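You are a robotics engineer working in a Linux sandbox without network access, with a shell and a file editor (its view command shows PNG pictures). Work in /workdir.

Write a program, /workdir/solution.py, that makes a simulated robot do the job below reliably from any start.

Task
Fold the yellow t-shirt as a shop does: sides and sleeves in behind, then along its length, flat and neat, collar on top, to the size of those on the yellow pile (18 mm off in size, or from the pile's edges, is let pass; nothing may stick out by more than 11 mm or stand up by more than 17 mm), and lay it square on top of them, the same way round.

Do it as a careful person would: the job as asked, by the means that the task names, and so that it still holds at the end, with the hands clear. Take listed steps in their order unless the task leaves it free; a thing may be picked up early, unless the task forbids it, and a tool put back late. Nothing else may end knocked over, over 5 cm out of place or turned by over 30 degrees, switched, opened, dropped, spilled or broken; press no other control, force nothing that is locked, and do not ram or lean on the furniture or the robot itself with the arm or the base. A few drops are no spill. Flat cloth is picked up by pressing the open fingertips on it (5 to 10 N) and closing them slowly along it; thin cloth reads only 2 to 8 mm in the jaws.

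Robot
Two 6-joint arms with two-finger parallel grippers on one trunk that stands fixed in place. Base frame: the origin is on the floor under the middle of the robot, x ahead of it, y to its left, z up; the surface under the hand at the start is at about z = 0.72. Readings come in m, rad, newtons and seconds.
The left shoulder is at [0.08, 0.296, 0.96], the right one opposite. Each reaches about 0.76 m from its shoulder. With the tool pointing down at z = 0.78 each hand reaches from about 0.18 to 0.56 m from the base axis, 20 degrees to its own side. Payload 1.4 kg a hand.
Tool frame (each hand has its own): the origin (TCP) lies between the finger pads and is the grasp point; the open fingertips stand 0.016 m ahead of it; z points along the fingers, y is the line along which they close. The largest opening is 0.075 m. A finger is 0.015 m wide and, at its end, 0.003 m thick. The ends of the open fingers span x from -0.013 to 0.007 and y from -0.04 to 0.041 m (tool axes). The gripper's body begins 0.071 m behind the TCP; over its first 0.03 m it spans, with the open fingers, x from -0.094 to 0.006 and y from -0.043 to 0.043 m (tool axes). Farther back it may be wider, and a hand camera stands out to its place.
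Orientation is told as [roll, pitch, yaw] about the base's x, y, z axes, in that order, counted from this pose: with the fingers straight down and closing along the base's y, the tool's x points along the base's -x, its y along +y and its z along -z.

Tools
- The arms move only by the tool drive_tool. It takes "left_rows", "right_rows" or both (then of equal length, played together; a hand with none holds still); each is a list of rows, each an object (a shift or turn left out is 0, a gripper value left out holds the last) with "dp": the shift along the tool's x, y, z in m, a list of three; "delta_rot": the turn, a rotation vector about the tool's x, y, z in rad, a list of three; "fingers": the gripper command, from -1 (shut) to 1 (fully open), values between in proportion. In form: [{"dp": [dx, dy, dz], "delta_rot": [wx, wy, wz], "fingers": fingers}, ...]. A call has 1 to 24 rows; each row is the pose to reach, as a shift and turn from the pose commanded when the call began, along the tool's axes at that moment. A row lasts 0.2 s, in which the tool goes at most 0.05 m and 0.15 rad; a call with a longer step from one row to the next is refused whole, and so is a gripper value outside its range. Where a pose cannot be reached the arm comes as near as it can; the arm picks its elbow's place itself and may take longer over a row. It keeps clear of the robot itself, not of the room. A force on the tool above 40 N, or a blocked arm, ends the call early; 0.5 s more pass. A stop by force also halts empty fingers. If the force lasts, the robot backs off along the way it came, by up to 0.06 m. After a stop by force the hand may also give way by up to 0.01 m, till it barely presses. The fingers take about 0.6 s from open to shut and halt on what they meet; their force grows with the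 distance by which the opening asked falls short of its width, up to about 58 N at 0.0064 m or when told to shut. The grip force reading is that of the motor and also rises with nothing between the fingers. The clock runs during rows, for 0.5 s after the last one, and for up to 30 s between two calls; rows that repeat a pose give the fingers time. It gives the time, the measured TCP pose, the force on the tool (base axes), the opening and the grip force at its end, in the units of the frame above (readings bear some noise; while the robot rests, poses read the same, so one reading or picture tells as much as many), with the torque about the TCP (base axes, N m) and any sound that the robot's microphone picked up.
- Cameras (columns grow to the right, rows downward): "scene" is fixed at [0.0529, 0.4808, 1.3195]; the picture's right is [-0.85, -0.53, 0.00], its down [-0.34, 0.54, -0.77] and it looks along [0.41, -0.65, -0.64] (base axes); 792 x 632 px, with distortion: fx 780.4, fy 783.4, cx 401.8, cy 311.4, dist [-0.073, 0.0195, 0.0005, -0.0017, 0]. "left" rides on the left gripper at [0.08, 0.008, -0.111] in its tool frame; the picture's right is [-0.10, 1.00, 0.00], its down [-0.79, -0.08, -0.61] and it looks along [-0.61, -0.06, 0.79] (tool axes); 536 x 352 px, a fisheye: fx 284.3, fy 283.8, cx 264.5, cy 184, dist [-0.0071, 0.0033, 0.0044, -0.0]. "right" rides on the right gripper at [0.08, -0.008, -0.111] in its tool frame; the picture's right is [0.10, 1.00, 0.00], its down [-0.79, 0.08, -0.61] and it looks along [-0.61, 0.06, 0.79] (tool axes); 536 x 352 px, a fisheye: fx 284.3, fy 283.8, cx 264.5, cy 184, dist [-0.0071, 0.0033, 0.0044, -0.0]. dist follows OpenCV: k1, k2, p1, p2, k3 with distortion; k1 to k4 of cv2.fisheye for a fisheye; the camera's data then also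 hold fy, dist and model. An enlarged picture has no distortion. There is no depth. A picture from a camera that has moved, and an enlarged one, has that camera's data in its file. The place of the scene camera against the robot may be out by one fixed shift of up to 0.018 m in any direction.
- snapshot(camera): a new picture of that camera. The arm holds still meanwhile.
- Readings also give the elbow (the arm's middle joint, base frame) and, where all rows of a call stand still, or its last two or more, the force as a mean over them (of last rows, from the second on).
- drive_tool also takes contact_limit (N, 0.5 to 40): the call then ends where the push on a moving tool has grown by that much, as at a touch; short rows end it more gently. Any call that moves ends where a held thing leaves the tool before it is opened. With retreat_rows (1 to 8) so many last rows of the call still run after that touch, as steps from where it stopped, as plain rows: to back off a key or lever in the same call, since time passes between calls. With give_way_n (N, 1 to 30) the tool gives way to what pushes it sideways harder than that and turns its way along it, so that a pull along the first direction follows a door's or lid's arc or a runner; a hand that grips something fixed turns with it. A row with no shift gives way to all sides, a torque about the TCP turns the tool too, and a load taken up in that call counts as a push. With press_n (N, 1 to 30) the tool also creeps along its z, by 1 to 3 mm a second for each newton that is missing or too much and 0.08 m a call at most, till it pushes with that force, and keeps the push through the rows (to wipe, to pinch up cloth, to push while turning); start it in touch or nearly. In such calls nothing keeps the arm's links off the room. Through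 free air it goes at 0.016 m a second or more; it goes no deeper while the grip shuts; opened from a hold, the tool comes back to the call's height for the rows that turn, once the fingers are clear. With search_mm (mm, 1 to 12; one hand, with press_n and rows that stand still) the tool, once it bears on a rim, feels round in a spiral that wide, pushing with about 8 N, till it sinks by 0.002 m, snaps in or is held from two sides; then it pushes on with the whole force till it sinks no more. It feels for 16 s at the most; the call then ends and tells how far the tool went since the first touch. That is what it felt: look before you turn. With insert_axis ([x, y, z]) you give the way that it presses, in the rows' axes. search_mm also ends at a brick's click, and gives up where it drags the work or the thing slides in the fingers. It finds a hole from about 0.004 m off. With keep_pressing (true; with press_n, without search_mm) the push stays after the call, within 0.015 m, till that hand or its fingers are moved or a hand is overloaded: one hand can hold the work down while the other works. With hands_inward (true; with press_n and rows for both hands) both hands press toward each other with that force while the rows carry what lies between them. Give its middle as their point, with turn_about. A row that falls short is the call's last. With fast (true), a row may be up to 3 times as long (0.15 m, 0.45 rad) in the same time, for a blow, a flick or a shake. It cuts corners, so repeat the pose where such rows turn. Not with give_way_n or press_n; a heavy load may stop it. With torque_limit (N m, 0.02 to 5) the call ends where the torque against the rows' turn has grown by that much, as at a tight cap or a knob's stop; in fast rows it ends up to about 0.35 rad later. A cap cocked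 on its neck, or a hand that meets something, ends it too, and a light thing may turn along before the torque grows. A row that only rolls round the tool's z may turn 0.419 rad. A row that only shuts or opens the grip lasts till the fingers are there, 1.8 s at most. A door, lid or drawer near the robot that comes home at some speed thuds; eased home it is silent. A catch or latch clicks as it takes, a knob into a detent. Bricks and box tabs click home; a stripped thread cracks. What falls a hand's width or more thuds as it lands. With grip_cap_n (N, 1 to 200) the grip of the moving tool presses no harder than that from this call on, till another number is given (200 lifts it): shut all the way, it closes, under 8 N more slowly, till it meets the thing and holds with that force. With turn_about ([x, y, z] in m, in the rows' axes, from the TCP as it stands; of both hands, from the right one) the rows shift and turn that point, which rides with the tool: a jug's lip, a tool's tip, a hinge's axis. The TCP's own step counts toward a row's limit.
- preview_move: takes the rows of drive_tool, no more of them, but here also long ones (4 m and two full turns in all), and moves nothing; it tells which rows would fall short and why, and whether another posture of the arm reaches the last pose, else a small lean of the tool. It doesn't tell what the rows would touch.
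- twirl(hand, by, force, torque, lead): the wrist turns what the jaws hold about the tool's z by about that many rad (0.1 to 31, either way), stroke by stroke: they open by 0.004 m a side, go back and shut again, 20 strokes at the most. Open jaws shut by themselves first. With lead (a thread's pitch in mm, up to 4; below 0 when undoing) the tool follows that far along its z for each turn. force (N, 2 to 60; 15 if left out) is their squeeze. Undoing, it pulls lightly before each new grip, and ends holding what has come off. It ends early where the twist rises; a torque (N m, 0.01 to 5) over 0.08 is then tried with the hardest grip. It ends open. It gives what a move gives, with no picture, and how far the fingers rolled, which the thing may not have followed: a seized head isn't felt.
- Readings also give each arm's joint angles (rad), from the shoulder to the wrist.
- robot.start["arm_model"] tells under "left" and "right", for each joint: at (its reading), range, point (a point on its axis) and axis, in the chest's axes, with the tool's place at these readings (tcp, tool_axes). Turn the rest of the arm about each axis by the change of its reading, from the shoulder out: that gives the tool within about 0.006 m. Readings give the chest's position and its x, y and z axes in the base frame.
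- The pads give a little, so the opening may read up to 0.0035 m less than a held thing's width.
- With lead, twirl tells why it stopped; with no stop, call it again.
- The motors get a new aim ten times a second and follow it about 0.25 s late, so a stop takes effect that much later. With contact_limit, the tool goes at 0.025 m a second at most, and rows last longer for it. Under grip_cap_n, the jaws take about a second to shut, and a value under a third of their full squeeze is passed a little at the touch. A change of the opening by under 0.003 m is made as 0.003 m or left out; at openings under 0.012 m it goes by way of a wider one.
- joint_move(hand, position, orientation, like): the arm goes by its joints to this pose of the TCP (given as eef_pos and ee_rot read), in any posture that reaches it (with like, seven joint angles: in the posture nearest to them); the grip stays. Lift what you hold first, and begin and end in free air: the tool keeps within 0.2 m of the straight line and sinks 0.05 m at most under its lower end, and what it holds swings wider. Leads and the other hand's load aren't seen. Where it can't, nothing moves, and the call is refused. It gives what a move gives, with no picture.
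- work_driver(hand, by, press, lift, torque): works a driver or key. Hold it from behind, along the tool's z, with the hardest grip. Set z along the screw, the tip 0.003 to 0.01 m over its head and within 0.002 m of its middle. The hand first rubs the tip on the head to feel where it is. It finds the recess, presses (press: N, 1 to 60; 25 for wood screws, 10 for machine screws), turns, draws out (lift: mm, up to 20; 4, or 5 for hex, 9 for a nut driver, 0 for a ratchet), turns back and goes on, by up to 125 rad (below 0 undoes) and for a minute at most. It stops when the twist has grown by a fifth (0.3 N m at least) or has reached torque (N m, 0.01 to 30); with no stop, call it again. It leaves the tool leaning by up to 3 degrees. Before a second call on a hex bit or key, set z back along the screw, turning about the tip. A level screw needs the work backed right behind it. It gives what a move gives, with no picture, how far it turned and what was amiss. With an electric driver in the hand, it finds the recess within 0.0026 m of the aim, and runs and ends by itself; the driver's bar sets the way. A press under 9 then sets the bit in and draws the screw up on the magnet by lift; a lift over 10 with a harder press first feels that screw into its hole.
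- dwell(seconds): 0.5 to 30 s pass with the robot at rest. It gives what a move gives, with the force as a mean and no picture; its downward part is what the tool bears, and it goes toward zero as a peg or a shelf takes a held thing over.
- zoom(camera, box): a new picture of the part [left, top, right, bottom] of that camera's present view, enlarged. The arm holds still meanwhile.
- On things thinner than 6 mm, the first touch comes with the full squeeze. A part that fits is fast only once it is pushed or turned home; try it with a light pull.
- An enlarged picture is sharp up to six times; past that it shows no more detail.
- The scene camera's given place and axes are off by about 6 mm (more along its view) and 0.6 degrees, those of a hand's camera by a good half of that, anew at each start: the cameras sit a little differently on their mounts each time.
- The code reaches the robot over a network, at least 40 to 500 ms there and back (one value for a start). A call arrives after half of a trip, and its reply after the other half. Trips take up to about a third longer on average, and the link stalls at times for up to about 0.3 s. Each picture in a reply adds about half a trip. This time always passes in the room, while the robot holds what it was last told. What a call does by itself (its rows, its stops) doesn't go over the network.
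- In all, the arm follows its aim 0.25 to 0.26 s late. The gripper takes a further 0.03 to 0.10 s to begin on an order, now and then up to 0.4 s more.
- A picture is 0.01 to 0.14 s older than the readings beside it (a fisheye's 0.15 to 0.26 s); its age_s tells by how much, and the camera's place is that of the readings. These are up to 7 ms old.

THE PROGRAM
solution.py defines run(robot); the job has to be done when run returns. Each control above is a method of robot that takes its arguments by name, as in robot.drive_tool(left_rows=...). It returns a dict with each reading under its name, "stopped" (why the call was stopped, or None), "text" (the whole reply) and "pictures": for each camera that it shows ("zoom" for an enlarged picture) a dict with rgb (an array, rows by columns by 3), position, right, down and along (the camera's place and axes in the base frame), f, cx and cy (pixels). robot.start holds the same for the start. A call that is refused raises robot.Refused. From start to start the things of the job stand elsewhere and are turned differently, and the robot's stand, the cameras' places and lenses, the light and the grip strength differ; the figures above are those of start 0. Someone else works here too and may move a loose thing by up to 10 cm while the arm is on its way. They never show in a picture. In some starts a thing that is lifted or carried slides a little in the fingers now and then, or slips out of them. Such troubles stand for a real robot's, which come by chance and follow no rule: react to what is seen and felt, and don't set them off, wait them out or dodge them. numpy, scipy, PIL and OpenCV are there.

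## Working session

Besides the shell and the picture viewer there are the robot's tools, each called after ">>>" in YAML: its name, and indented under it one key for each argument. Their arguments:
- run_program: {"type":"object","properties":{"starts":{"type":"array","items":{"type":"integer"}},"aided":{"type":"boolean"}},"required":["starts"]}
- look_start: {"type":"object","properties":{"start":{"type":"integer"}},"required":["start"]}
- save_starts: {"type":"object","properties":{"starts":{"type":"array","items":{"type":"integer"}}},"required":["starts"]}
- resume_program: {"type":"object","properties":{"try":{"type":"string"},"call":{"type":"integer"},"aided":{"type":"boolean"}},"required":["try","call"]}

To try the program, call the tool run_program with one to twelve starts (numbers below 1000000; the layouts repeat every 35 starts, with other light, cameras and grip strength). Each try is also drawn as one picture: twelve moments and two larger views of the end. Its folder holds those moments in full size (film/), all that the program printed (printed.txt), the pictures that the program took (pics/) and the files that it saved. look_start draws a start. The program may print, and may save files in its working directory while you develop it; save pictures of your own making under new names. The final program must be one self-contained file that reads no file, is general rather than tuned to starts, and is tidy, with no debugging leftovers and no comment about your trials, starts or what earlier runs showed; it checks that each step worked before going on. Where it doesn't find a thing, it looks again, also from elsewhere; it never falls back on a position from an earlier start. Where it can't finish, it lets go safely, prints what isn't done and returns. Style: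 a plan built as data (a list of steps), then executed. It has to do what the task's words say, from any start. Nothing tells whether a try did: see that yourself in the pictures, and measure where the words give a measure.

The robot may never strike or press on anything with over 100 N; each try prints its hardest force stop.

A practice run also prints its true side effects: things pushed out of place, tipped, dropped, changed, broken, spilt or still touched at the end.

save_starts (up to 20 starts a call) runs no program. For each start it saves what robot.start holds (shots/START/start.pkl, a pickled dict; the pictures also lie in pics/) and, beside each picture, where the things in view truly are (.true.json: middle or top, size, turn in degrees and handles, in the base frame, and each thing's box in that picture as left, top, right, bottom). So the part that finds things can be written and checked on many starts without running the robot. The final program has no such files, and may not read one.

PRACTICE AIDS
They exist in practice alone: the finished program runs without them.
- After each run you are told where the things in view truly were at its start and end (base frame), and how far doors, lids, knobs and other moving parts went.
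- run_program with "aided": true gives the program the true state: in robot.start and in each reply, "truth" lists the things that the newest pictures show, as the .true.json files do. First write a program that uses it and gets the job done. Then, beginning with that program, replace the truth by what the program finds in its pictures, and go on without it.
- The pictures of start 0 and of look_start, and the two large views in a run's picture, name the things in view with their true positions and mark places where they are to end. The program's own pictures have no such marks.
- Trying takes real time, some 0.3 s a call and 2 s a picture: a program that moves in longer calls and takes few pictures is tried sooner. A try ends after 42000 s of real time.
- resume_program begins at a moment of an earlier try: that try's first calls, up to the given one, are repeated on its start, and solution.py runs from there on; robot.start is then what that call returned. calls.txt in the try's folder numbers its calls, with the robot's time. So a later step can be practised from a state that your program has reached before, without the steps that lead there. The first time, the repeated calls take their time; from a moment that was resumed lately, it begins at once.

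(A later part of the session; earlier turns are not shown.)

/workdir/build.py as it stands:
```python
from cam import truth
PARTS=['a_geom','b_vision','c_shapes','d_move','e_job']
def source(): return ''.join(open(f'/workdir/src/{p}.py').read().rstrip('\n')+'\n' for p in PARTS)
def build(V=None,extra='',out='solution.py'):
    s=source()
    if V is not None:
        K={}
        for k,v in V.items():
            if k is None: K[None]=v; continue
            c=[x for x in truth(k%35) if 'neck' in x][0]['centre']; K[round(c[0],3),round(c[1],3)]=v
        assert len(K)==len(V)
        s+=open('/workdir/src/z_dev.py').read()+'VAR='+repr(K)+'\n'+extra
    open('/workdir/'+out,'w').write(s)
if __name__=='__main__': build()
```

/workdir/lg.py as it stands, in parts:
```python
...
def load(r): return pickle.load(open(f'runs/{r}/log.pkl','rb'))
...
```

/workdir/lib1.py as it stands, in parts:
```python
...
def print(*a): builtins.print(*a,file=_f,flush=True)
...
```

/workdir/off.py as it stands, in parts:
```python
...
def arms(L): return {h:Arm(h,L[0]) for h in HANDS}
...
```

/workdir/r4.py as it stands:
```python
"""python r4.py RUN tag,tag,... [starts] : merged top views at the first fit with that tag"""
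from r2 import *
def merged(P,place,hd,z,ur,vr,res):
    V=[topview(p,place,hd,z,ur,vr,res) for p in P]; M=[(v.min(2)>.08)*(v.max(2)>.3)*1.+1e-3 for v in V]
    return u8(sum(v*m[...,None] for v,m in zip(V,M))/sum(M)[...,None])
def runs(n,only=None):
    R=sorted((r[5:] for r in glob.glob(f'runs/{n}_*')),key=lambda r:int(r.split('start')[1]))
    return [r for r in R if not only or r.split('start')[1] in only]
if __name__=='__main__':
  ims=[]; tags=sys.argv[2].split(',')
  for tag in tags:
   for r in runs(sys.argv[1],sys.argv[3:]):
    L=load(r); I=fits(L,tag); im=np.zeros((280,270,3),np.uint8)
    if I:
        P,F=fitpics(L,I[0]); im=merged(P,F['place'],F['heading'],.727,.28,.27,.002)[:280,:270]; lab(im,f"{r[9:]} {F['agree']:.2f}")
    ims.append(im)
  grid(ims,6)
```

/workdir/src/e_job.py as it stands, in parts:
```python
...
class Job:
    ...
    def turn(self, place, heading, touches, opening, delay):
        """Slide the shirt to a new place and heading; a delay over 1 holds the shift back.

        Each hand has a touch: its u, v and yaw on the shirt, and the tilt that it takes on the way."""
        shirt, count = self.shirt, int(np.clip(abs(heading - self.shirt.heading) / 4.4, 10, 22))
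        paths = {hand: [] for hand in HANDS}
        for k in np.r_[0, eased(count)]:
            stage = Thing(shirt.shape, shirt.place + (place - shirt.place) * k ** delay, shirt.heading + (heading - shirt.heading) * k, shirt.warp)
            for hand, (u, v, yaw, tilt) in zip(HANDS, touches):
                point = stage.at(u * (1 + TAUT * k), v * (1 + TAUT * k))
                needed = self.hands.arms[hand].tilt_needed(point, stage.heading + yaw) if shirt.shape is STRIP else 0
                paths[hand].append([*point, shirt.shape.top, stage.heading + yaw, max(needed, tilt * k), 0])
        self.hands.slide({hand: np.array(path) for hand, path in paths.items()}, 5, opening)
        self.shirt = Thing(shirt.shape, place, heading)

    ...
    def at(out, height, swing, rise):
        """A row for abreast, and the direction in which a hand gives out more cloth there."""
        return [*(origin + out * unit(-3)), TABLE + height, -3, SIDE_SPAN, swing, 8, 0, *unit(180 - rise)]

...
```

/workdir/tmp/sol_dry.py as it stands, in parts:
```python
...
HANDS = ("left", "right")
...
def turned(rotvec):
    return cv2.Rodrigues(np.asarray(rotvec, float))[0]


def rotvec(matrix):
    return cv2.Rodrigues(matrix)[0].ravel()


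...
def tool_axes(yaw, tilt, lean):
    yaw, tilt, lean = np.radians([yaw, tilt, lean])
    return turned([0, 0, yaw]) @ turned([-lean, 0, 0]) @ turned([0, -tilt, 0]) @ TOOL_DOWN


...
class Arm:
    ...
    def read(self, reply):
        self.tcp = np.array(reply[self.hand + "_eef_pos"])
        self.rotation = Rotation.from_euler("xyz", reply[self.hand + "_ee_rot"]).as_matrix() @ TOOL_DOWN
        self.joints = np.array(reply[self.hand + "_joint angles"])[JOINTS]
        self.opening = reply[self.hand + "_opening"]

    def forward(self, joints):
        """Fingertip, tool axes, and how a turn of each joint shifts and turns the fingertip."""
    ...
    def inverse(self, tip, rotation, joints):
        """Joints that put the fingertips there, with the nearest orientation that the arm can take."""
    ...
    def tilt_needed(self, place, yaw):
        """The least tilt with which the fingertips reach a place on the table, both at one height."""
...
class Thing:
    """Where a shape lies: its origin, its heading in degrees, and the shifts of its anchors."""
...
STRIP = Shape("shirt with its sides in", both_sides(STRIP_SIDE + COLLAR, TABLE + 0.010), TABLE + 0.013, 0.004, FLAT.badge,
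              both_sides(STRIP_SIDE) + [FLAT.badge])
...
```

>>> run_program:
  starts: [5,13,7,16]
  aided: true

```text
start 5: the program ran to its end; ended at 73 s after 46 calls; force stops 0; side effects: none; picture: runs/032_start5/film.png
truly, at the start (base frame, m): yellow t-shirt middle [0.42, -0.006, 0.722], its own corners (two of the hem, then the upper outer ends) [[0.163, 0.18, 0.722], [0.158, -0.185, 0.723], [0.543, -0.282, 0.723], [0.551, 0.266, 0.723]], the middle of its top edge [0.644, -0.01, 0.722], 100% lying open; folded yellow t-shirt middle [0.328, -0.399, 0.772], turned -76.0 degrees; folded yellow t-shirt middle [0.34, -0.393, 0.751], turned -75.0 degrees; folded yellow t-shirt middle [0.333, -0.389, 0.73], turned -78.0 degrees; red tape gun middle [0.364, 0.464, 0.749], turned 10.0 degrees
truly, at the end (base frame, m): yellow t-shirt middle [0.42, -0.006, 0.722], its own corners (two of the hem, then the upper outer ends) [[0.163, 0.18, 0.722], [0.158, -0.185, 0.723], [0.543, -0.282, 0.723], [0.551, 0.266, 0.723]], the middle of its top edge [0.644, -0.01, 0.722], 100% lying open; red tape gun middle [0.364, 0.464, 0.749], turned 10.0 degrees; folded yellow t-shirt middle [0.328, -0.399, 0.772], turned -76.0 degrees; folded yellow t-shirt middle [0.34, -0.393, 0.751], turned -75.0 degrees; folded yellow t-shirt middle [0.333, -0.389, 0.73], turned -78.0 degrees

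start 13: the program ran to its end; ended at 72 s after 47 calls; force stops 0; side effects: none; picture: runs/032_start13/film.png
truly, at the start (base frame, m): yellow t-shirt middle [0.471, -0.071, 0.722], its own corners (two of the hem, then the upper outer ends) [[0.222, 0.126, 0.722], [0.202, -0.239, 0.723], [0.583, -0.352, 0.723], [0.612, 0.196, 0.723]], the middle of its top edge [0.695, -0.083, 0.722], 100% lying open; folded yellow t-shirt middle [0.343, -0.514, 0.772], turned -76.0 degrees; folded yellow t-shirt middle [0.355, -0.508, 0.751], turned -75.0 degrees; folded yellow t-shirt middle [0.348, -0.504, 0.73], turned -77.0 degrees; red tape gun middle [0.364, 0.364, 0.749], turned 10.0 degrees
truly, at the end (base frame, m): yellow t-shirt middle [0.471, -0.071, 0.722], its own corners (two of the hem, then the upper outer ends) [[0.222, 0.126, 0.722], [0.202, -0.239, 0.723], [0.583, -0.352, 0.723], [0.612, 0.196, 0.723]], the middle of its top edge [0.695, -0.083, 0.722], 100% lying open; red tape gun middle [0.364, 0.364, 0.749], turned 10.0 degrees; brown carton right wall middle [0.34, 0.595, 0.724], turned to 2.0 degrees (shut 90.0, open 0.0); brown carton right bottom flap middle [0.258, 0.595, 0.724], turned to -0.0 degrees (shut 90.0, open 0.0); brown carton right top flap middle [0.423, 0.595, 0.724], turned to -0.0 degrees (shut 90.0, open 0.0); brown carton back wall middle [0.34, 0.63, 0.731], turned to 178.0 degrees (shut 90.0, open 0.0); brown carton back bottom flap middle [0.254, 0.63, 0.731], turned to 0.0 degrees (shut 90.0, open 0.0); brown carton back top flap middle [0.427, 0.63, 0.731], turned to 0.0 degrees (shut 90.0, open 0.0)
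truly, parts that move: brown carton right wall turns from 90 (shut) to 0 (open) degrees: 2 at the start, 2 to 2 on the way, 2 at the end; brown carton right top flap turns from 90 (shut) to 0 (open) degrees: -0 at the start, -0 to -0 on the way, -0 at the end; brown carton right bottom flap turns from 90 (shut) to 0 (open) degrees: -0 at the start, -0 to -0 on the way, -0 at the end; brown carton back wall turns from 90 (shut) to 0 (open) degrees: 178 at the start, 178 to 178 on the way, 178 at the end; brown carton back top flap turns from 90 (shut) to 0 (open) degrees: 0 at the start, 0 to 0 on the way, 0 at the end; brown carton back bottom flap turns from 90 (shut) to 0 (open) degrees: 0 at the start, 0 to 0 on the way, 0 at the end

start 7: the program ran to its end; ended at 71 s after 47 calls; force stops 0; side effects: none; picture: runs/032_start7/film.png
truly, at the start (base frame, m): yellow t-shirt middle [0.52, 0.118, 0.722], its own corners (two of the hem, then the upper outer ends) [[0.272, 0.316, 0.722], [0.25, -0.048, 0.723], [0.63, -0.163, 0.722], [0.663, 0.385, 0.723]], the middle of its top edge [0.744, 0.105, 0.722], 100% lying open; folded yellow t-shirt middle [0.405, -0.291, 0.772], turned -96.0 degrees; folded yellow t-shirt middle [0.414, -0.297, 0.751], turned -95.0 degrees; folded yellow t-shirt middle [0.408, -0.293, 0.73], turned -98.0 degrees; red tape gun middle [0.414, 0.564, 0.749], turned 10.0 degrees
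truly, at the end (base frame, m): yellow t-shirt middle [0.52, 0.118, 0.722], its own corners (two of the hem, then the upper outer ends) [[0.272, 0.316, 0.722], [0.25, -0.048, 0.723], [0.63, -0.163, 0.722], [0.663, 0.385, 0.723]], the middle of its top edge [0.744, 0.105, 0.722], 100% lying open; folded yellow t-shirt middle [0.405, -0.291, 0.772], turned -96.0 degrees; folded yellow t-shirt middle [0.414, -0.297, 0.751], turned -95.0 degrees; folded yellow t-shirt middle [0.408, -0.293, 0.73], turned -98.0 degrees; red tape gun middle [0.414, 0.564, 0.749], turned 10.0 degrees
truly, parts that move: brown carton right top flap turns from 90 (shut) to 0 (open) degrees: -0 at the start, -0 to -0 on the way, -0 at the end

start 16: the program ran to its end; ended at 70 s after 46 calls; force stops 0; side effects: none; picture: runs/032_start16/film.png
truly, at the start (base frame, m): yellow t-shirt middle [0.458, 0.095, 0.722], its own corners (two of the hem, then the upper outer ends) [[0.199, 0.278, 0.722], [0.198, -0.087, 0.723], [0.584, -0.18, 0.722], [0.585, 0.369, 0.723]], the middle of its top edge [0.682, 0.095, 0.722], 100% lying open; folded yellow t-shirt middle [0.355, -0.312, 0.772], turned -74.0 degrees; folded yellow t-shirt middle [0.367, -0.307, 0.751], turned -73.0 degrees; folded yellow t-shirt middle [0.36, -0.302, 0.73], turned -75.0 degrees; red tape gun middle [0.364, 0.564, 0.749], turned 10.0 degrees
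truly, at the end (base frame, m): yellow t-shirt middle [0.458, 0.095, 0.722], its own corners (two of the hem, then the upper outer ends) [[0.199, 0.278, 0.722], [0.198, -0.087, 0.723], [0.584, -0.18, 0.722], [0.585, 0.369, 0.723]], the middle of its top edge [0.682, 0.095, 0.722], 100% lying open; folded yellow t-shirt middle [0.355, -0.312, 0.772], turned -74.0 degrees; folded yellow t-shirt middle [0.367, -0.307, 0.751], turned -73.0 degrees; folded yellow t-shirt middle [0.36, -0.302, 0.73], turned -75.0 degrees; red tape gun middle [0.364, 0.564, 0.749], turned 10.0 degrees
```

```bash
cd /workdir; for s in 5 13 7 16; do echo == $s; grep -A12 "PREV turn_strip/turn/slide/follow" runs/032_start$s/log.txt | cut -c1-300 | head -12; grep ORI runs/032_start$s/log.txt | grep strip; done
```

```text
== 5
PREV turn_strip/turn/slide/follow every row is in reach
26 turn_strip/turn/slide/follow/follow 23 t=66.8 real=182 
      l [0.561  0.1803 0.7566] off [ 0.1 -0.2 -0.4] F [-4.3, 1.3, 0.5] 0.075
      r [0.3242 0.111  0.7566] off [ 0.9 -0.1 -0.4] F [2.0, 3.0, -0.8] 0.0748
PREV turn_strip/turn/slide/move/follow every row is in reach
27 turn_strip/turn/slide/move/follow/follow 5 t=68.8 real=188 
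      l [0.5618 0.1807 0.8267] off [0.7 0.4 0.1] F [6.6, -2.9, -0.4] 0.075
      r [0.3152 0.099  0.8178] off [ -9.  -11.9  -8.8] F [-0.7, -1.4, -4.5] 0.0748
    >> the right forearm leant on something, up to 7 N
PREV strip_is_ahead/find_shirt/find/move/follow every row is in reach
28 strip_is_ahead/find_shirt/find/move/follow/follow 14 t=72.5 real=196 
      l [0.2994 0.2955 0.9628] off [-0.6  0.5 -2.2] F [2.2, 0.2, 2.1] 0.075
== 13
PREV turn_strip/turn/slide/follow every row is in reach
26 turn_strip/turn/slide/follow/follow 22 t=66.0 real=184 
      l [0.5608 0.1799 0.7543] off [-1.  -0.2 -2.8] F [-1.1, 0.7, -1.1] 0.0746
      r [0.3222 0.1384 0.7544] off [-0.7 -4.1 -3.2] F [-2.8, -5.2, 0.0] 0.0749
    >> the right forearm leant on something, up to 5 N
PREV turn_strip/turn/slide/move/follow left hand would fall short: row 4 (row 4: the arm would meet the other arm; short by 0.01 m and 0.0 rad; another posture of the arm reaches the last pose) right hand would fall short: row 2, 3, 4, 5 (row 2: the arm would meet the other arm; short by 0.011 m and
27 turn_strip/turn/slide/move/follow/follow 5 t=67.1 real=189 
      l [0.5617 0.1802 0.7801] off [  0.9   0.3 -44.3] F [-2.3, 0.8, -1.5] 0.0746
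      r [0.3195 0.1344 0.7623] off [ -2.7  -4.  -62.1] F [3.9, 3.6, -1.9] 0.0749
    >> right hand out of reach, approached as far as the arm can: row 2 (row 2: the arm would meet the other arm; short by 0.013 m and 0.0 rad)
    >> the left forearm leant on something, up to 6 N
28 turn_strip/turn/slide/move/follow/follow 2 t=68.0 real=192 
== 7
PREV turn_strip/turn/slide/follow every row is in reach
26 turn_strip/turn/slide/follow/follow 23 t=65.4 real=181 
      l [0.5598 0.1803 0.757 ] off [-1.6  0.2 -0. ] F [-3.9, 1.1, 0.4] 0.0747
      r [0.3251 0.1415 0.7569] off [ 0.8 -2.3 -0.2] F [-2.1, -3.4, -0.3] 0.0751
PREV turn_strip/turn/slide/move/follow left hand would fall short: row 4 (row 4: the arm would meet the other arm; short by 0.01 m and 0.0 rad; another posture of the arm reaches the last pose) right hand would fall short: row 2, 3, 4, 5 (row 2: the arm would meet the other arm; short by 0.013 m and
27 turn_strip/turn/slide/move/follow/follow 5 t=66.5 real=185 
      l [0.5603 0.1797 0.7761] off [  0.5  -0.6 -50.9] F [-1.0, 0.1, -1.1] 0.0747
      r [0.3241 0.1399 0.7626] off [ -0.9  -1.6 -64.3] F [1.1, 2.2, -1.4] 0.0751
    >> right hand out of reach, approached as far as the arm can: row 2 (row 2: the arm would meet the other arm; short by 0.015 m and 0.0 rad)
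28 turn_strip/turn/slide/move/follow/follow 3 t=67.6 real=187 
      l [0.5609 0.1796 0.7567] off [  1.1  -0.8 -70.3] F [-0.9, 0.4, 0.5] 0.0747
    >> left hand out of reach, approached as far as the arm can: row 2 (row 2: the arm would meet the other arm; short by 0.016 m and 0.0 rad)
== 16
PREV turn_strip/turn/slide/follow every row is in reach
26 turn_strip/turn/slide/follow/follow 23 t=64.1 real=186 
      l [0.5618 0.1807 0.758 ] off [0.4 0.6 0.8] F [-5.9, 1.4, 0.1] 0.075
      r [0.3227 0.1115 0.7575] off [-0.1 -0.5 -0.7] F [-3.4, -5.7, 0.1] 0.0747
PREV turn_strip/turn/slide/move/follow every row is in reach
27 turn_strip/turn/slide/move/follow/follow 5 t=65.9 real=191 
      l [0.5627 0.1832 0.8298] off [0.9 2.5 1.8] F [-3.7, 2.6, -0.4] 0.075
      r [0.311  0.0906 0.8178] off [-11.7 -20.9  -9.7] F [1.7, 0.3, -4.4] 0.0747
    >> the right forearm leant on something, up to 12 N
PREV strip_is_ahead/find_shirt/find/move/follow every row is in reach
28 strip_is_ahead/find_shirt/find/move/follow/follow 14 t=69.5 real=200 
      l [0.3001 0.2928 0.9631] off [ 0.1 -2.2 -1.9] F [2.1, 1.1, 1.1] 0.075
```

```bash
cd /workdir; grep -c leant runs/028_*/log.txt runs/030_*/log.txt | grep -v ":0"; grep -B3 leant runs/030_*/log.txt runs/028_*/log.txt | cut -c1-200 | head -30; cat > r25.py <<'EOF'
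"""distance between the arms' skeletons"""
from r4 import *
def skel(a,q=None):
    q=a.joints if q is None else q
    R,s,P=np.eye(3),np.zeros(3),[]
    for i in range(6):
        p=R@a.points[i]+s; P.append(p); R=R@turned(a.axes[i]*(q[i]-a.zero[i])); s=p-R@a.points[i]
    P.append(R@a.zero_tip+s); return np.array(P[1:])
def dense(P): t=np.linspace(0,1,21)[:,None]; return np.vstack([a+(b-a)*t for a,b in zip(P,P[1:])])
def gap(A,qs=(None,None)):
    l,r=(dense(skel(A[h],q)) for h,q in zip(HANDS,qs)); D=np.linalg.norm(l[:,None]-r,axis=2); i,j=np.unravel_index(D.argmin(),D.shape); return D.min(),i/21,j/21
if __name__=='__main__':
 for n in sys.argv[2:]:
  for r in runs(n):
    L=load(r); A=arms(L); out=[]
    for d in L:
        if sys.argv[1] in d['tag'] and 'args' in d:
            for a in A.values(): a.read(d)
            g=gap(A); out.append((round(g[0]*1e3),round(g[1],1),round(g[2],1),d['tag'][-18:] if sys.argv[1]=='' else '','LEANT' if 'leant' in d['text'] else 'MEET' if 'meet' in d['text'] else ''))
    print(r,*[' '.join(map(str,o))+' |' for o in sorted(out)[:4]])
EOF
python r25.py turn_strip 031 032 030; python r25.py "" 030
```

```text
031_start5 97 1.3 2.3  LEANT | 115 1.4 2.8   | 121 1.4 2.4  LEANT | 175 3.0 3.0   |
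031_start7 99 1.2 2.2  LEANT | 99 1.2 2.2  MEET | 99 1.2 2.2  MEET | 204 3.0 3.0   |
031_start13 94 1.3 2.1  LEANT | 95 1.3 2.1  LEANT | 98 0.8 2.3  MEET | 123 1.4 2.3  LEANT |
031_start16 97 0.8 2.0  LEANT | 97 0.8 2.0  LEANT | 110 1.3 2.2  LEANT | 110 1.3 2.2  LEANT |
032_start5 108 1.1 3.0  LEANT | 119 1.1 3.0   | 177 3.0 3.0   | 178 3.0 3.0   |
032_start7 116 1.1 2.9  MEET | 119 1.1 2.9   | 119 1.1 2.9  MEET | 193 3.2 3.0   |
032_start13 106 1.1 2.5  LEANT | 109 1.1 2.5  LEANT | 111 1.1 2.5  LEANT | 179 3.0 3.0   |
032_start16 126 1.1 2.8  LEANT | 131 1.1 2.7   | 240 5.0 4.9   | 243 5.0 4.9   |
030_start422 160 1.4 2.8   | 172 1.4 2.6   | 222 3.0 3.0   | 224 3.0 3.0   |
030_start461 164 1.4 3.0   | 176 1.4 2.6   | 215 3.0 3.0   | 216 3.0 3.0   |
030_start500 165 1.5 2.7   | 173 1.5 2.6   | 217 3.0 3.0   | 219 3.0 3.0   |
030_start537 169 1.5 2.7   | 176 1.4 2.5   | 221 3.0 3.0   | 222 3.0 2.9   |
030_start574 155 1.5 2.7   | 162 1.5 2.5   | 216 3.0 3.0   | 216 3.0 3.1   |
030_start610 165 1.4 2.9   | 173 1.4 2.7   | 220 3.0 3.4   | 220 3.0 3.4   |
030_start648 156 1.4 3.0   | 166 1.4 2.9   | 225 3.0 3.2   | 225 3.0 3.3   |
030_start686 168 1.4 2.8   | 179 1.4 2.5   | 220 3.0 3.0   | 220 3.0 3.0   |
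030_start724 158 1.5 2.9   | 166 1.4 2.7   | 222 5.0 4.9   | 223 5.0 5.0   |
030_start760 154 1.4 2.9   | 159 1.4 2.7   | 206 3.0 3.0   | 209 3.0 3.0   |
030_start801 167 1.5 2.7   | 170 1.5 2.5   | 228 3.0 3.0   | 229 3.0 3.0   |
030_start837 162 1.5 2.9   | 171 1.5 2.7   | 213 3.0 3.2   | 214 3.0 3.2   |
030_start422 105 5.0 5.0 o_pile/pinch/pinch  | 115 5.0 5.0 /pinch/pinch/press  | 117 5.0 5.0 /press/move/follow  | 117 5.0 5.0 o_pile/move/follow  |
030_start461 120 5.0 5.0 o_pile/pinch/pinch  | 129 5.0 5.0 /pinch/pinch/press  | 132 5.0 5.0 /press/move/follow  | 133 5.0 5.0 o_pile/move/follow  |
030_start500 109 5.0 5.0 carry/carry/follow  | 113 5.0 5.0 ile/release/follow  | 115 5.0 5.0 carry/carry/follow  | 115 5.0 5.0 carry/carry/follow  |
030_start537 115 5.0 5.0 carry/carry/follow  | 118 5.0 5.0 ile/release/follow  | 121 5.0 5.0 carry/carry/follow  | 122 5.0 5.0 o_pile/pinch/pinch  |
030_start574 104 5.0 5.0 o_pile/pinch/pinch  | 105 5.0 5.0 carry/carry/follow  | 106 5.0 5.0 carry/carry/follow  | 108 5.0 5.0 carry/carry/follow  |
030_start610 106 5.0 5.0 o_pile/pinch/pinch  | 117 5.0 5.0 /pinch/pinch/press  | 118 5.0 5.0 /press/move/follow  | 120 5.0 5.0 o_pile/move/follow  |
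030_start648 95 5.0 5.0 o_pile/pinch/pinch  | 105 5.0 5.0 /pinch/pinch/press  | 105 5.0 5.0 /press/move/follow  | 108 5.0 5.0 o_pile/move/follow  |
030_start686 121 5.0 5.0 o_pile/pinch/pinch  | 125 5.0 5.0 carry/carry/follow  | 128 5.0 5.0 carry/carry/follow  | 130 5.0 5.0 /pinch/pinch/press  |
030_start724 107 5.0 5.0 o_pile/pinch/pinch  | 110 5.0 5.0 carry/carry/follow  | 115 5.0 5.0 /pinch/pinch/press  | 117 5.0 5.0 /press/move/follow  |
030_start760 97 5.0 5.0 o_pile/pinch/pinch  | 107 5.0 5.0 /pinch/pinch/press  | 109 5.0 5.0 /press/move/follow  | 109 5.0 5.0 o_pile/move/follow  |
030_start801 117 5.0 5.0 o_pile/pinch/pinch  | 126 5.0 5.0 /pinch/pinch/press  | 128 5.0 5.0 carry/carry/follow  | 128 5.0 5.0 carry/carry/follow  |
030_start837 105 5.0 5.0 o_pile/pinch/pinch  | 116 5.0 5.0 /pinch/pinch/press  | 116 5.0 5.0 /press/move/follow  | 119 5.0 5.0 carry/carry/follow  |
```

```bash
cd /workdir; cat > r26.py <<'EOF'
from r25 import *
L=load(runs('030')[0]); A=arms(L); S=Thing(STRIP,[.44,.125],-3)
for l,r in [((.115,.06,-45,0),(-.105,-.06,-45,0)),((.115,.06,-45,0),(-.12,-.015,-45,0)),((.115,.06,-45,0),(-.12,-.015,-45,-18)),((.115,.06,-45,15),(-.12,-.015,-45,-18)),((.115,.06,-45,15),(-.12,-.015,-45,0)),
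   ((.115,.06,-45,15),(-.12,-.025,-25,-12)),((.115,.06,-45,20),(-.12,-.02,-10,0)),((.115,.06,-45,20),(-.12,-.02,-10,-12)),((.115,.06,-45,15),(-.12,-.01,-30,-18)),((.115,.06,-45,15),(-.10,-.01,-30,-18)),((.115,.06,-45,20),(-.12,-.02,30,0))]:
    o=[]
    for z in (.727,.80):
        qs=[];er=[]
        for h,(u,v,y,t) in zip(HANDS,(l,r)):
            a=A[h]; p=S.at(u*1.015,v*1.015); t=max(a.tilt_needed(p,y-3),t) if t>=0 else t; R=tool_axes(y-3,t,0); q=a.inverse(np.r_[p,z],R,a.zero); qs.append(q); er.append(round(np.degrees(np.linalg.norm(rotvec(R@a.forward(q)[1].T)))))
        o.append((np.round(gap(A,qs),3).tolist(),er))
    print(l,r,o,np.degrees(qs[1]).round())
print(np.degrees(A['right'].limits).round().T)
EOF
python r26.py
```

```text
(0.115, 0.06, -45, 0) (-0.105, -0.06, -45, 0) [([0.178, 1.429, 2.571], [0, 0]), ([0.167, 1.429, 2.81], [1, 0])] [48. 47. 76. 57. 90. 96.]
(0.115, 0.06, -45, 0) (-0.12, -0.015, -45, 0) [([0.143, 1.333, 2.333], [0, 0]), ([0.129, 1.333, 2.619], [1, 0])] [ 53.  54.  63.  63.  90. 101.]
(0.115, 0.06, -45, 0) (-0.12, -0.015, -45, -18) [([0.176, 1.524, 2.381], [0, 0]), ([0.166, 1.476, 2.524], [1, 0])] [47. 53. 70. 55. 72. 95.]
(0.115, 0.06, -45, 15) (-0.12, -0.015, -45, -18) [([0.185, 3.952, 2.952], [0, 0]), ([0.178, 1.571, 2.524], [0, 0])] [47. 53. 70. 55. 72. 95.]
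(0.115, 0.06, -45, 15) (-0.12, -0.015, -45, 0) [([0.156, 1.429, 2.286], [0, 0]), ([0.142, 1.381, 2.476], [0, 0])] [ 53.  54.  63.  63.  90. 101.]
(0.115, 0.06, -45, 15) (-0.12, -0.025, -25, -12) [([0.158, 1.571, 2.143], [0, 0]), ([0.149, 1.571, 2.333], [0, 0])] [48. 60. 54. 68. 78. 76.]
(0.115, 0.06, -45, 20) (-0.12, -0.02, -10, 0) [([0.144, 1.524, 2.238], [0, 0]), ([0.132, 1.476, 2.381], [0, 0])] [53. 61. 50. 69. 90. 66.]
(0.115, 0.06, -45, 20) (-0.12, -0.02, -10, -12) [([0.14, 1.619, 1.952], [0, 1]), ([0.138, 1.619, 2.238], [0, 2])] [49. 67. 41. 75. 79. 63.]
(0.115, 0.06, -45, 15) (-0.12, -0.01, -30, -18) [([0.157, 1.619, 2.095], [0, 0]), ([0.15, 1.571, 2.19], [0, 0])] [47. 64. 50. 69. 72. 80.]
(0.115, 0.06, -45, 15) (-0.1, -0.01, -30, -18) [([0.141, 3.952, 2.952], [0, 0]), ([0.143, 3.952, 2.952], [0, 1])] [45. 68. 41. 74. 72. 78.]
(0.115, 0.06, -45, 20) (-0.12, -0.02, 30, 0) [([0.13, 1.429, 2.095], [0, 0]), ([0.115, 1.429, 2.333], [0, 0])] [56. 65. 42. 71. 91. 29.]
[[-144.  -84.   41.  -84.    6. -116.]
 [ 169.  114.  171.   84.  174.  116.]]
```

```bash
cd /workdir; sed -i 's/max(needed, tilt \* k), 0\])/needed + tilt * k, 0])/; s/^STRIP_TOUCHES = .*/STRIP_TOUCHES = [(0.115, 0.06, -45, 10), (-0.12, -0.02, -42, -18)]     # the tilts keep the arms apart/' src/e_job.py
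cat > mk17.py <<'EOF'
from build import *
build({None:{}},open('src/x_ghost.py').read())
EOF
python mk17.py
```

```text
(no output)
```

>>> run_program:
  starts: [574,648,760]
  aided: true

```text
start 574: the program ran to its end; ended at 148 s after 90 calls; force stops 0; side effects: none; picture: runs/033_start574/film.png
truly, at the start (base frame, m): yellow t-shirt middle [0.466, 0.065, 0.722], its own corners (two of the hem, then the upper outer ends) [[0.199, 0.237, 0.722], [0.214, -0.128, 0.723], [0.604, -0.204, 0.723], [0.581, 0.345, 0.723]], the middle of its top edge [0.69, 0.074, 0.722], 100% lying open; folded yellow t-shirt middle [0.336, -0.34, 0.772], turned -92.0 degrees; folded yellow t-shirt middle [0.346, -0.342, 0.751], turned -91.0 degrees; folded yellow t-shirt middle [0.339, -0.339, 0.73], turned -93.0 degrees
truly, at the end (base frame, m): yellow t-shirt middle [0.466, 0.065, 0.722], its own corners (two of the hem, then the upper outer ends) [[0.199, 0.237, 0.722], [0.214, -0.128, 0.723], [0.604, -0.204, 0.723], [0.581, 0.345, 0.723]], the middle of its top edge [0.69, 0.074, 0.722], 100% lying open; folded yellow t-shirt middle [0.336, -0.34, 0.772], turned -92.0 degrees; folded yellow t-shirt middle [0.346, -0.342, 0.751], turned -91.0 degrees; folded yellow t-shirt middle [0.339, -0.339, 0.73], turned -93.0 degrees; red tape gun middle [0.364, 0.514, 0.749], turned 10.0 degrees

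start 648: the program ran to its end; ended at 182 s after 94 calls; force stops 0; side effects: none; picture: runs/033_start648/film.png
truly, at the start (base frame, m): yellow t-shirt middle [0.468, 0.053, 0.722], its own corners (two of the hem, then the upper outer ends) [[0.215, 0.244, 0.722], [0.202, -0.121, 0.723], [0.586, -0.226, 0.723], [0.604, 0.322, 0.723]], the middle of its top edge [0.692, 0.045, 0.722], 100% lying open; folded yellow t-shirt middle [0.326, -0.405, 0.772], turned -94.0 degrees; folded yellow t-shirt middle [0.335, -0.409, 0.751], turned -93.0 degrees; folded yellow t-shirt middle [0.329, -0.406, 0.73], turned -96.0 degrees; red tape gun middle [0.364, 0.464, 0.749], turned 10.0 degrees
truly, at the end (base frame, m): yellow t-shirt middle [0.468, 0.053, 0.722], its own corners (two of the hem, then the upper outer ends) [[0.215, 0.244, 0.722], [0.202, -0.121, 0.723], [0.586, -0.226, 0.723], [0.604, 0.322, 0.723]], the middle of its top edge [0.692, 0.045, 0.722], 100% lying open; folded yellow t-shirt middle [0.326, -0.405, 0.772], turned -94.0 degrees; folded yellow t-shirt middle [0.335, -0.409, 0.751], turned -93.0 degrees; folded yellow t-shirt middle [0.329, -0.406, 0.73], turned -96.0 degrees; red tape gun middle [0.364, 0.464, 0.749], turned 10.0 degrees
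truly, parts that move: brown carton right top flap turns from 90 (shut) to 0 (open) degrees: -0 at the start, -0 to -0 on the way, -0 at the end

start 760: the program ran to its end; ended at 152 s after 90 calls; force stops 0; side effects: none; picture: runs/033_start760/film.png
truly, at the start (base frame, m): yellow t-shirt middle [0.455, 0.025, 0.722], its own corners (two of the hem, then the upper outer ends) [[0.177, 0.178, 0.722], [0.216, -0.184, 0.723], [0.611, -0.234, 0.723], [0.551, 0.311, 0.723]], the middle of its top edge [0.678, 0.049, 0.722], 100% lying open; folded yellow t-shirt middle [0.365, -0.403, 0.772], turned -82.0 degrees; folded yellow t-shirt middle [0.378, -0.398, 0.751], turned -81.0 degrees; folded yellow t-shirt middle [0.371, -0.394, 0.73], turned -84.0 degrees
truly, at the end (base frame, m): yellow t-shirt middle [0.455, 0.025, 0.722], its own corners (two of the hem, then the upper outer ends) [[0.177, 0.178, 0.722], [0.216, -0.184, 0.723], [0.611, -0.234, 0.723], [0.551, 0.311, 0.723]], the middle of its top edge [0.678, 0.049, 0.722], 100% lying open; folded yellow t-shirt middle [0.365, -0.403, 0.772], turned -82.0 degrees; folded yellow t-shirt middle [0.378, -0.398, 0.751], turned -81.0 degrees; folded yellow t-shirt middle [0.371, -0.394, 0.73], turned -84.0 degrees; red tape gun middle [0.364, 0.464, 0.749], turned 10.0 degrees
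```

```bash
cd /workdir; python r25.py turn_strip 033; grep -E "leant|TROUBLE|>>|ORI" runs/033_*/log.txt | cut -c1-220; grep PREV runs/033_*/log.txt | grep -v "every row" | cut -c1-260
```

```text
033_start574 166 1.6 2.3   | 169 4.0 3.0   | 199 3.0 3.0   | 201 3.0 3.0   |
033_start648 175 1.6 2.8   | 179 4.0 3.0   | 218 3.0 3.0   | 223 3.0 3.0   |
033_start760 167 1.6 2.7   | 176 1.7 2.6   | 199 3.0 3.0   | 200 3.0 3.0   |
runs/033_start648/log.txt:  ORI right return_pile/push_pile/move/follow/_aims 11 [ 4.40e-01 -6.00e-02  8.60e-01  8.25e+01 -1.50e+01  0.00e+00]
runs/033_start648/log.txt:  ORI right return_pile/push_pile/move/follow/follow/<genexpr>/_aims 11 [ 4.40e-01 -6.00e-02  8.60e-01  8.25e+01 -1.50e+01  0.00e+00]
runs/033_start648/log.txt:TROUBLE the right hand does not get where it should
runs/033_start648/log.txt:    >> right hand out of reach, approached as far as the arm can: row 9 (row 9: joint 4 at its end (1 is at the shoulder); short by 0.008 m and 0.07 rad)
runs/033_start648/log.txt:    >> right hand out of reach, approached as far as the arm can: row 3 (row 3: joint 4 at its end (1 is at the shoulder); short by 0.033 m and 0.0 rad)
runs/033_start648/log.txt:TROUBLE the right hand does not get where it should
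runs/033_start648/log.txt:TROUBLE the right hand does not get where it should
```

```bash
cd /workdir; sed -n '/fold_onto_pile\/release/,$p' runs/033_start648/log.txt | grep -v PREV | cut -c1-170 | head -70; sed -n '/fold_onto_pile\/pinch\/pinch /,$p' runs/030_start648/log.txt | cut -c1-200 | head -60
```

```text
44 fold_onto_pile/release/follow/follow 5 t=128.4 real=388 
      l [ 0.265  -0.1242  0.8609] off [ 0.1 -0.  -0.5] F [0.0, 0.9, -2.1] 0.0396
      r [ 0.2407 -0.2559  0.8736] off [ 1.9 -0.3 -1.4] F [-0.5, -0.9, -2.4] 0.0396
45 fold_onto_pile/move/follow/follow 23 t=134.0 real=401 
      l [0.3182 0.3003 0.9599] off [-1.8  0.3 -0.1] F [-1.3, -0.5, -1.4] 0.0744
      r [ 0.3157 -0.2645  0.9811] off [-1.8 -0.2  1.1] F [-1.9, 0.5, -2.2] 0.0744
46 shirt_is_on_pile/find_pile/find/move/follow/follow 7 t=136.2 real=408 
      r [ 0.3311 -0.2049  0.9935] off [1.2 0.6 0.5] F [-3.4, -1.9, -2.5] 0.0744
47 return_pile/move/follow/follow 3 t=137.6 real=411 
      l [0.3187 0.2995 0.9603] off [-1.3 -0.5  0.3] F [-4.4, -0.4, -2.1] 0.0744
48 return_pile/push_pile/move/follow/follow 22 t=142.9 real=425 
      r [ 0.4434 -0.0608  0.8651] off [14.8 12.9 -4.9] F [3.4, 2.5, -0.6] 0.0744
  ORI right return_pile/push_pile/move/follow/_aims 11 [ 4.40e-01 -6.00e-02  8.60e-01  8.25e+01 -1.50e+01  0.00e+00]
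  ORI right return_pile/push_pile/move/follow/follow/<genexpr>/_aims 11 [ 4.40e-01 -6.00e-02  8.60e-01  8.25e+01 -1.50e+01  0.00e+00]
49 return_pile/push_pile/move/follow/follow 7 t=145.6 real=433 
      r [ 0.4053 -0.094   0.7648] off [-23.4 -20.3   7.8] F [3.2, 3.6, -2.3] 0.0744
50 return_pile/push_pile/move/follow/follow 2 t=146.8 real=435 
      r [ 0.3815 -0.1146  0.7734] off [-47.1 -40.9  16.4] F [3.6, 4.4, -1.3] 0.0744
TROUBLE the right hand does not get where it should
51 return_pile/push_pile/follow/follow 16 t=151.3 real=445 
      r [ 0.4253 -0.2347  0.7558] off [ 0.5  1.3 -1.2] F [-0.7, 0.5, -0.2] 0.0744
52 return_pile/push_pile/follow/follow 7 t=153.9 real=454 
      r [ 0.4615 -0.1916  0.8901] off [17.1  8.  -5.6] F [-2.9, -1.7, -3.7] 0.0744
53 return_pile/find_pile/find/move/follow/follow 22 t=156.6 real=460 
      r [ 0.4242 -0.2212  0.921 ] off [119.7  67.3 -72. ] F [2.7, 0.1, -1.0] 0.0744
    >> right hand out of reach, approached as far as the arm can: row 9 (row 9: joint 4 at its end (1 is at the shoulder); short by 0.008 m and 0.07 rad)
54 return_pile/find_pile/find/move/follow/follow 7 t=158.0 real=463 
      r [ 0.4442 -0.2104  0.9062] off [139.7  78.1 -86.8] F [-5.9, -2.0, -3.6] 0.0744
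    >> right hand out of reach, approached as far as the arm can: row 3 (row 3: joint 4 at its end (1 is at the shoulder); short by 0.033 m and 0.0 rad)
TROUBLE the right hand does not get where it should
55 return_pile/push_pile/move/follow/follow 24 t=163.7 real=474 
      r [ 0.3662 -0.1846  0.8856] off [-23.5 -13.1  15.6] F [4.0, 2.1, -0.5] 0.0744
56 return_pile/push_pile/move/follow/follow 5 t=165.5 real=479 
      r [ 0.3573 -0.1819  0.8844] off [-32.4 -10.4  14.4] F [4.4, 3.1, 0.0] 0.0744
57 return_pile/push_pile/move/follow/follow 2 t=166.7 real=482 
      r [ 0.3259 -0.1936  0.8996] off [-63.8 -22.2  29.6] F [3.9, 1.8, -0.4] 0.0744
TROUBLE the right hand does not get where it should
58 return_pile/push_pile/move/follow/follow 9 t=169.8 real=492 
      r [ 0.3901 -0.1688  0.7573] off [0.4 2.6 0.3] F [-2.2, -1.1, 0.1] 0.0744
59 return_pile/push_pile/follow/follow 16 t=174.2 real=501 
      r [ 0.297  -0.3054  0.8104] off [-0.5 -0.3  0.4] F [2.3, 1.4, -0.9] 0.0744
60 return_pile/push_pile/follow/follow 7 t=176.8 real=507 
      r [ 0.3029 -0.2656  0.9517] off [0.7 0.1 1.3] F [-0.6, -0.9, -1.9] 0.0744
61 return_pile/find_pile/find/move/follow/follow 22 t=182.1 real=516 
      r [ 0.265  -0.4055  0.9915] off [-0.  -0.2 -1.5] F [-0.4, 0.6, -1.5] 0.0744
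72 fold_onto_pile/pinch/pinch 2 t=133.7 real=2936 
      l [0.4275 0.1798 0.7236] off [ 2.4 -5.  -9.4] F [0.2, 1.0, 12.9] 0.007
      r [0.4265 0.0563 0.7378] off [3.  6.5 4.8] F [-2.3, -2.9, 13.5] 0.0067
74 fold_onto_pile/carry/carry/follow 4 t=135.9 real=3146 
      l [0.4219 0.1859 0.7959] off [-3.3  1.1 -7.1] F [0.8, 0.1, -2.1] 0.0067
      r [0.4213 0.0451 0.7921] off [ -2.2  -4.7 -10.9] F [2.9, 2.0, -1.8] 0.0067
76 fold_onto_pile/carry/carry/follow 22 t=141.6 real=3550 
      l [ 0.5244 -0.165   1.0688] off [-2.   4.   0.8] F [-6.4, 5.1, -4.7] 0.0062
      r [ 0.496  -0.3003  1.0656] off [-3.7  1.  -2.4] F [-2.3, 2.1, -1.8] 0.0065
78 fold_onto_pile/carry/carry/follow 10 t=145.0 real=3795 
      l [ 0.3971 -0.1426  0.904 ] off [ 3.1 -0.3  1. ] F [2.5, -1.6, -0.3] 0.0062
      r [ 0.369  -0.2755  0.9019] off [ 1.7 -0.9 -1.1] F [-1.1, 1.2, -1.6] 0.0065
80 fold_onto_pile/carry/carry/follow 10 t=148.5 real=3988 
      l [ 0.2891 -0.1235  0.7981] off [ 2.8 -3.   4.1] F [1.6, -1.0, 0.7] 0.006
      r [ 0.2823 -0.256   0.8074] off [22.8 -3.2 13.4] F [-3.2, -1.3, 11.8] 0.0067
82 fold_onto_pile/release/follow 5 t=151.1 real=4114 
      l [ 0.2725 -0.1212  0.8598] off [-4.8 -0.  -3.3] F [0.4, 0.5, -2.3] 0.0401
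      r [ 0.2567 -0.253   0.8604] off [-13.8   0.7 -12. ] F [0.4, -0.1, -1.1] 0.0396
83 fold_onto_pile/move/follow 22 t=156.4 real=4131 
      l [0.3189 0.3005 0.9601] off [-1.1  0.5  0.1] F [-2.3, 0.3, -1.3] 0.0749
      r [ 0.3073 -0.2679  0.9795] off [-1.1 -0.7 -0.5] F [-3.1, -0.1, -1.3] 0.0746
84 side_view/shirt_is_on_pile/find_pile/find/move/follow 7 t=158.6 real=4136 
      r [ 0.3201 -0.2076  0.9938] off [0.2 0.7 0.8] F [-2.3, -0.3, -0.8] 0.0746
  FIT 85 ON_PILE [ 0.3783 -0.2104] -8.3 [ -4  -1  -8   7  -5 -10  -1   3  19   0] 52 0.84 cpu 0.01
87 side_view/move/follow 21 t=164.6 real=4150 
      l [0.3959 0.0122 0.8012] off [-0.9  1.   1.2] F [-1.8, 0.6, 1.0] 0.0749
89 side_view/move/follow 21 t=170.1 real=4161 
      l [0.3225 0.2998 0.9582] off [ 2.5 -0.2 -1.8] F [0.4, -0.4, 0.3] 0.0749
TRUTH fold_onto_pile ({'name': 'yellow t-shirt', 'centre': [0.38, -0.211, 0.795], 'corners': [[0.493, -0.334, 0.776], [0.502, -0.106, 0.769], [0.272, -0.108, 0.793], [0.272, -0.295, 0.796]], 'top_z': 
91 return_pile/move/follow 3 t=172.0 real=4168 
      l [0.3202 0.3004 0.9599] off [ 0.2  0.4 -0.1] F [0.0, -0.6, -1.2] 0.0749
92 return_pile/push_pile/move/follow 22 t=177.3 real=4177 
      r [ 0.444  -0.049   0.8665] off [17.5 16.8 -3.5] F [-0.1, -1.0, -1.4] 0.0746
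  ORI right return_pile/push_pile/move/follow/<genexpr>/_aims 11 [ 4.400e-01 -5.000e-02  8.600e-01  8.624e+01 -1.500e+01  0.000e+00]
93 return_pile/push_pile/move/follow 7 t=179.6 real=4181 
      r [ 0.3974 -0.0918  0.7365] off [-29.  -26.    3.5] F [1.3, 1.6, -2.3] 0.0746
94 return_pile/push_pile/move/follow 2 t=180.8 real=4192 
      r [ 0.3699 -0.115   0.7409] off [-56.5 -49.3   7.9] F [3.6, 3.8, -3.3] 0.0746
TROUBLE the right hand does not get where it should
95 let_go/release/follow 6 t=182.9 real=4233 
      l [0.3211 0.2997 1.025 ] off [ 0.8 -0.6 -0. ] F [-1.6, 0.1, -2.7] 0.0401
      r [ 0.3694 -0.1164  0.8065] off [-0.5 -1.4  0.6] F [-0.2, -0.4, -1.2] 0.0396
96 return_pile/move/follow 5 t=184.7 real=4265 
      l [0.3179 0.3022 0.9605] off [-2.1  2.2  0.5] F [0.0, -0.5, 0.8] 0.0401
97 return_pile/find_pile/find/move/follow 22 t=190.0 real=4319 
      r [ 0.3445 -0.2039  0.9927] off [-0.   0.8 -0.3] F [0.0, -0.1, -0.1] 0.0746
  FIT 98 ON_PILE [ 0.3592 -0.2264] -4.5 [  2   1  -5   9  -1  -5   1   5   3 -10] 40 1.0 cpu 0.01
99 return_pile/push_pile/move/follow 22 t=195.8 real=4330 
      r [ 0.3985 -0.0795  0.8726] off [ 0.7 -0.6  2.6] F [1.3, 0.9, 0.8] 0.0746
100 return_pile/push_pile/move/follow 7 t=198.1 real=4335 
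      r [ 0.3982 -0.0796  0.7341] off [ 0.4 -0.7 -0.9] F [-3.9, -4.1, 1.9] 0.0746
101 return_pile/push_pile/follow 14 t=201.8 real=4427 
      r [ 0.4202 -0.2264  0.7347] off [ 1.8  3.7 -0.3] F [2.4, 2.6, 2.0] 0.0746
102 return_pile/push_pile/follow 7 t=204.1 real=4492 
      r [ 0.4361 -0.1919  0.8722] off [ 0.6 -2.4 -2.5] F [-1.9, -1.0, -1.6] 0.0746
103 return_pile/find_pile/find/move/follow 22 t=209.4 real=4507 
      r [ 0.2953 -0.291   0.9943] off [-1.8  0.9  1.3] F [3.1, -0.7, 2.4] 0.0746
  FIT 104 ON_PILE [ 0.3721 -0.3256] -22.1 [ -2   0  -1   7   1 -10   1   1   1   2] 44 0.73 cpu 0.01
105 return_pile/push_pile/move/follow 23 t=215.4 real=4522 
      r [ 0.4546 -0.1973  0.8709] off [-0.3 -0.1  0.9] F [-5.6, -3.7, -0.2] 0.0746
```

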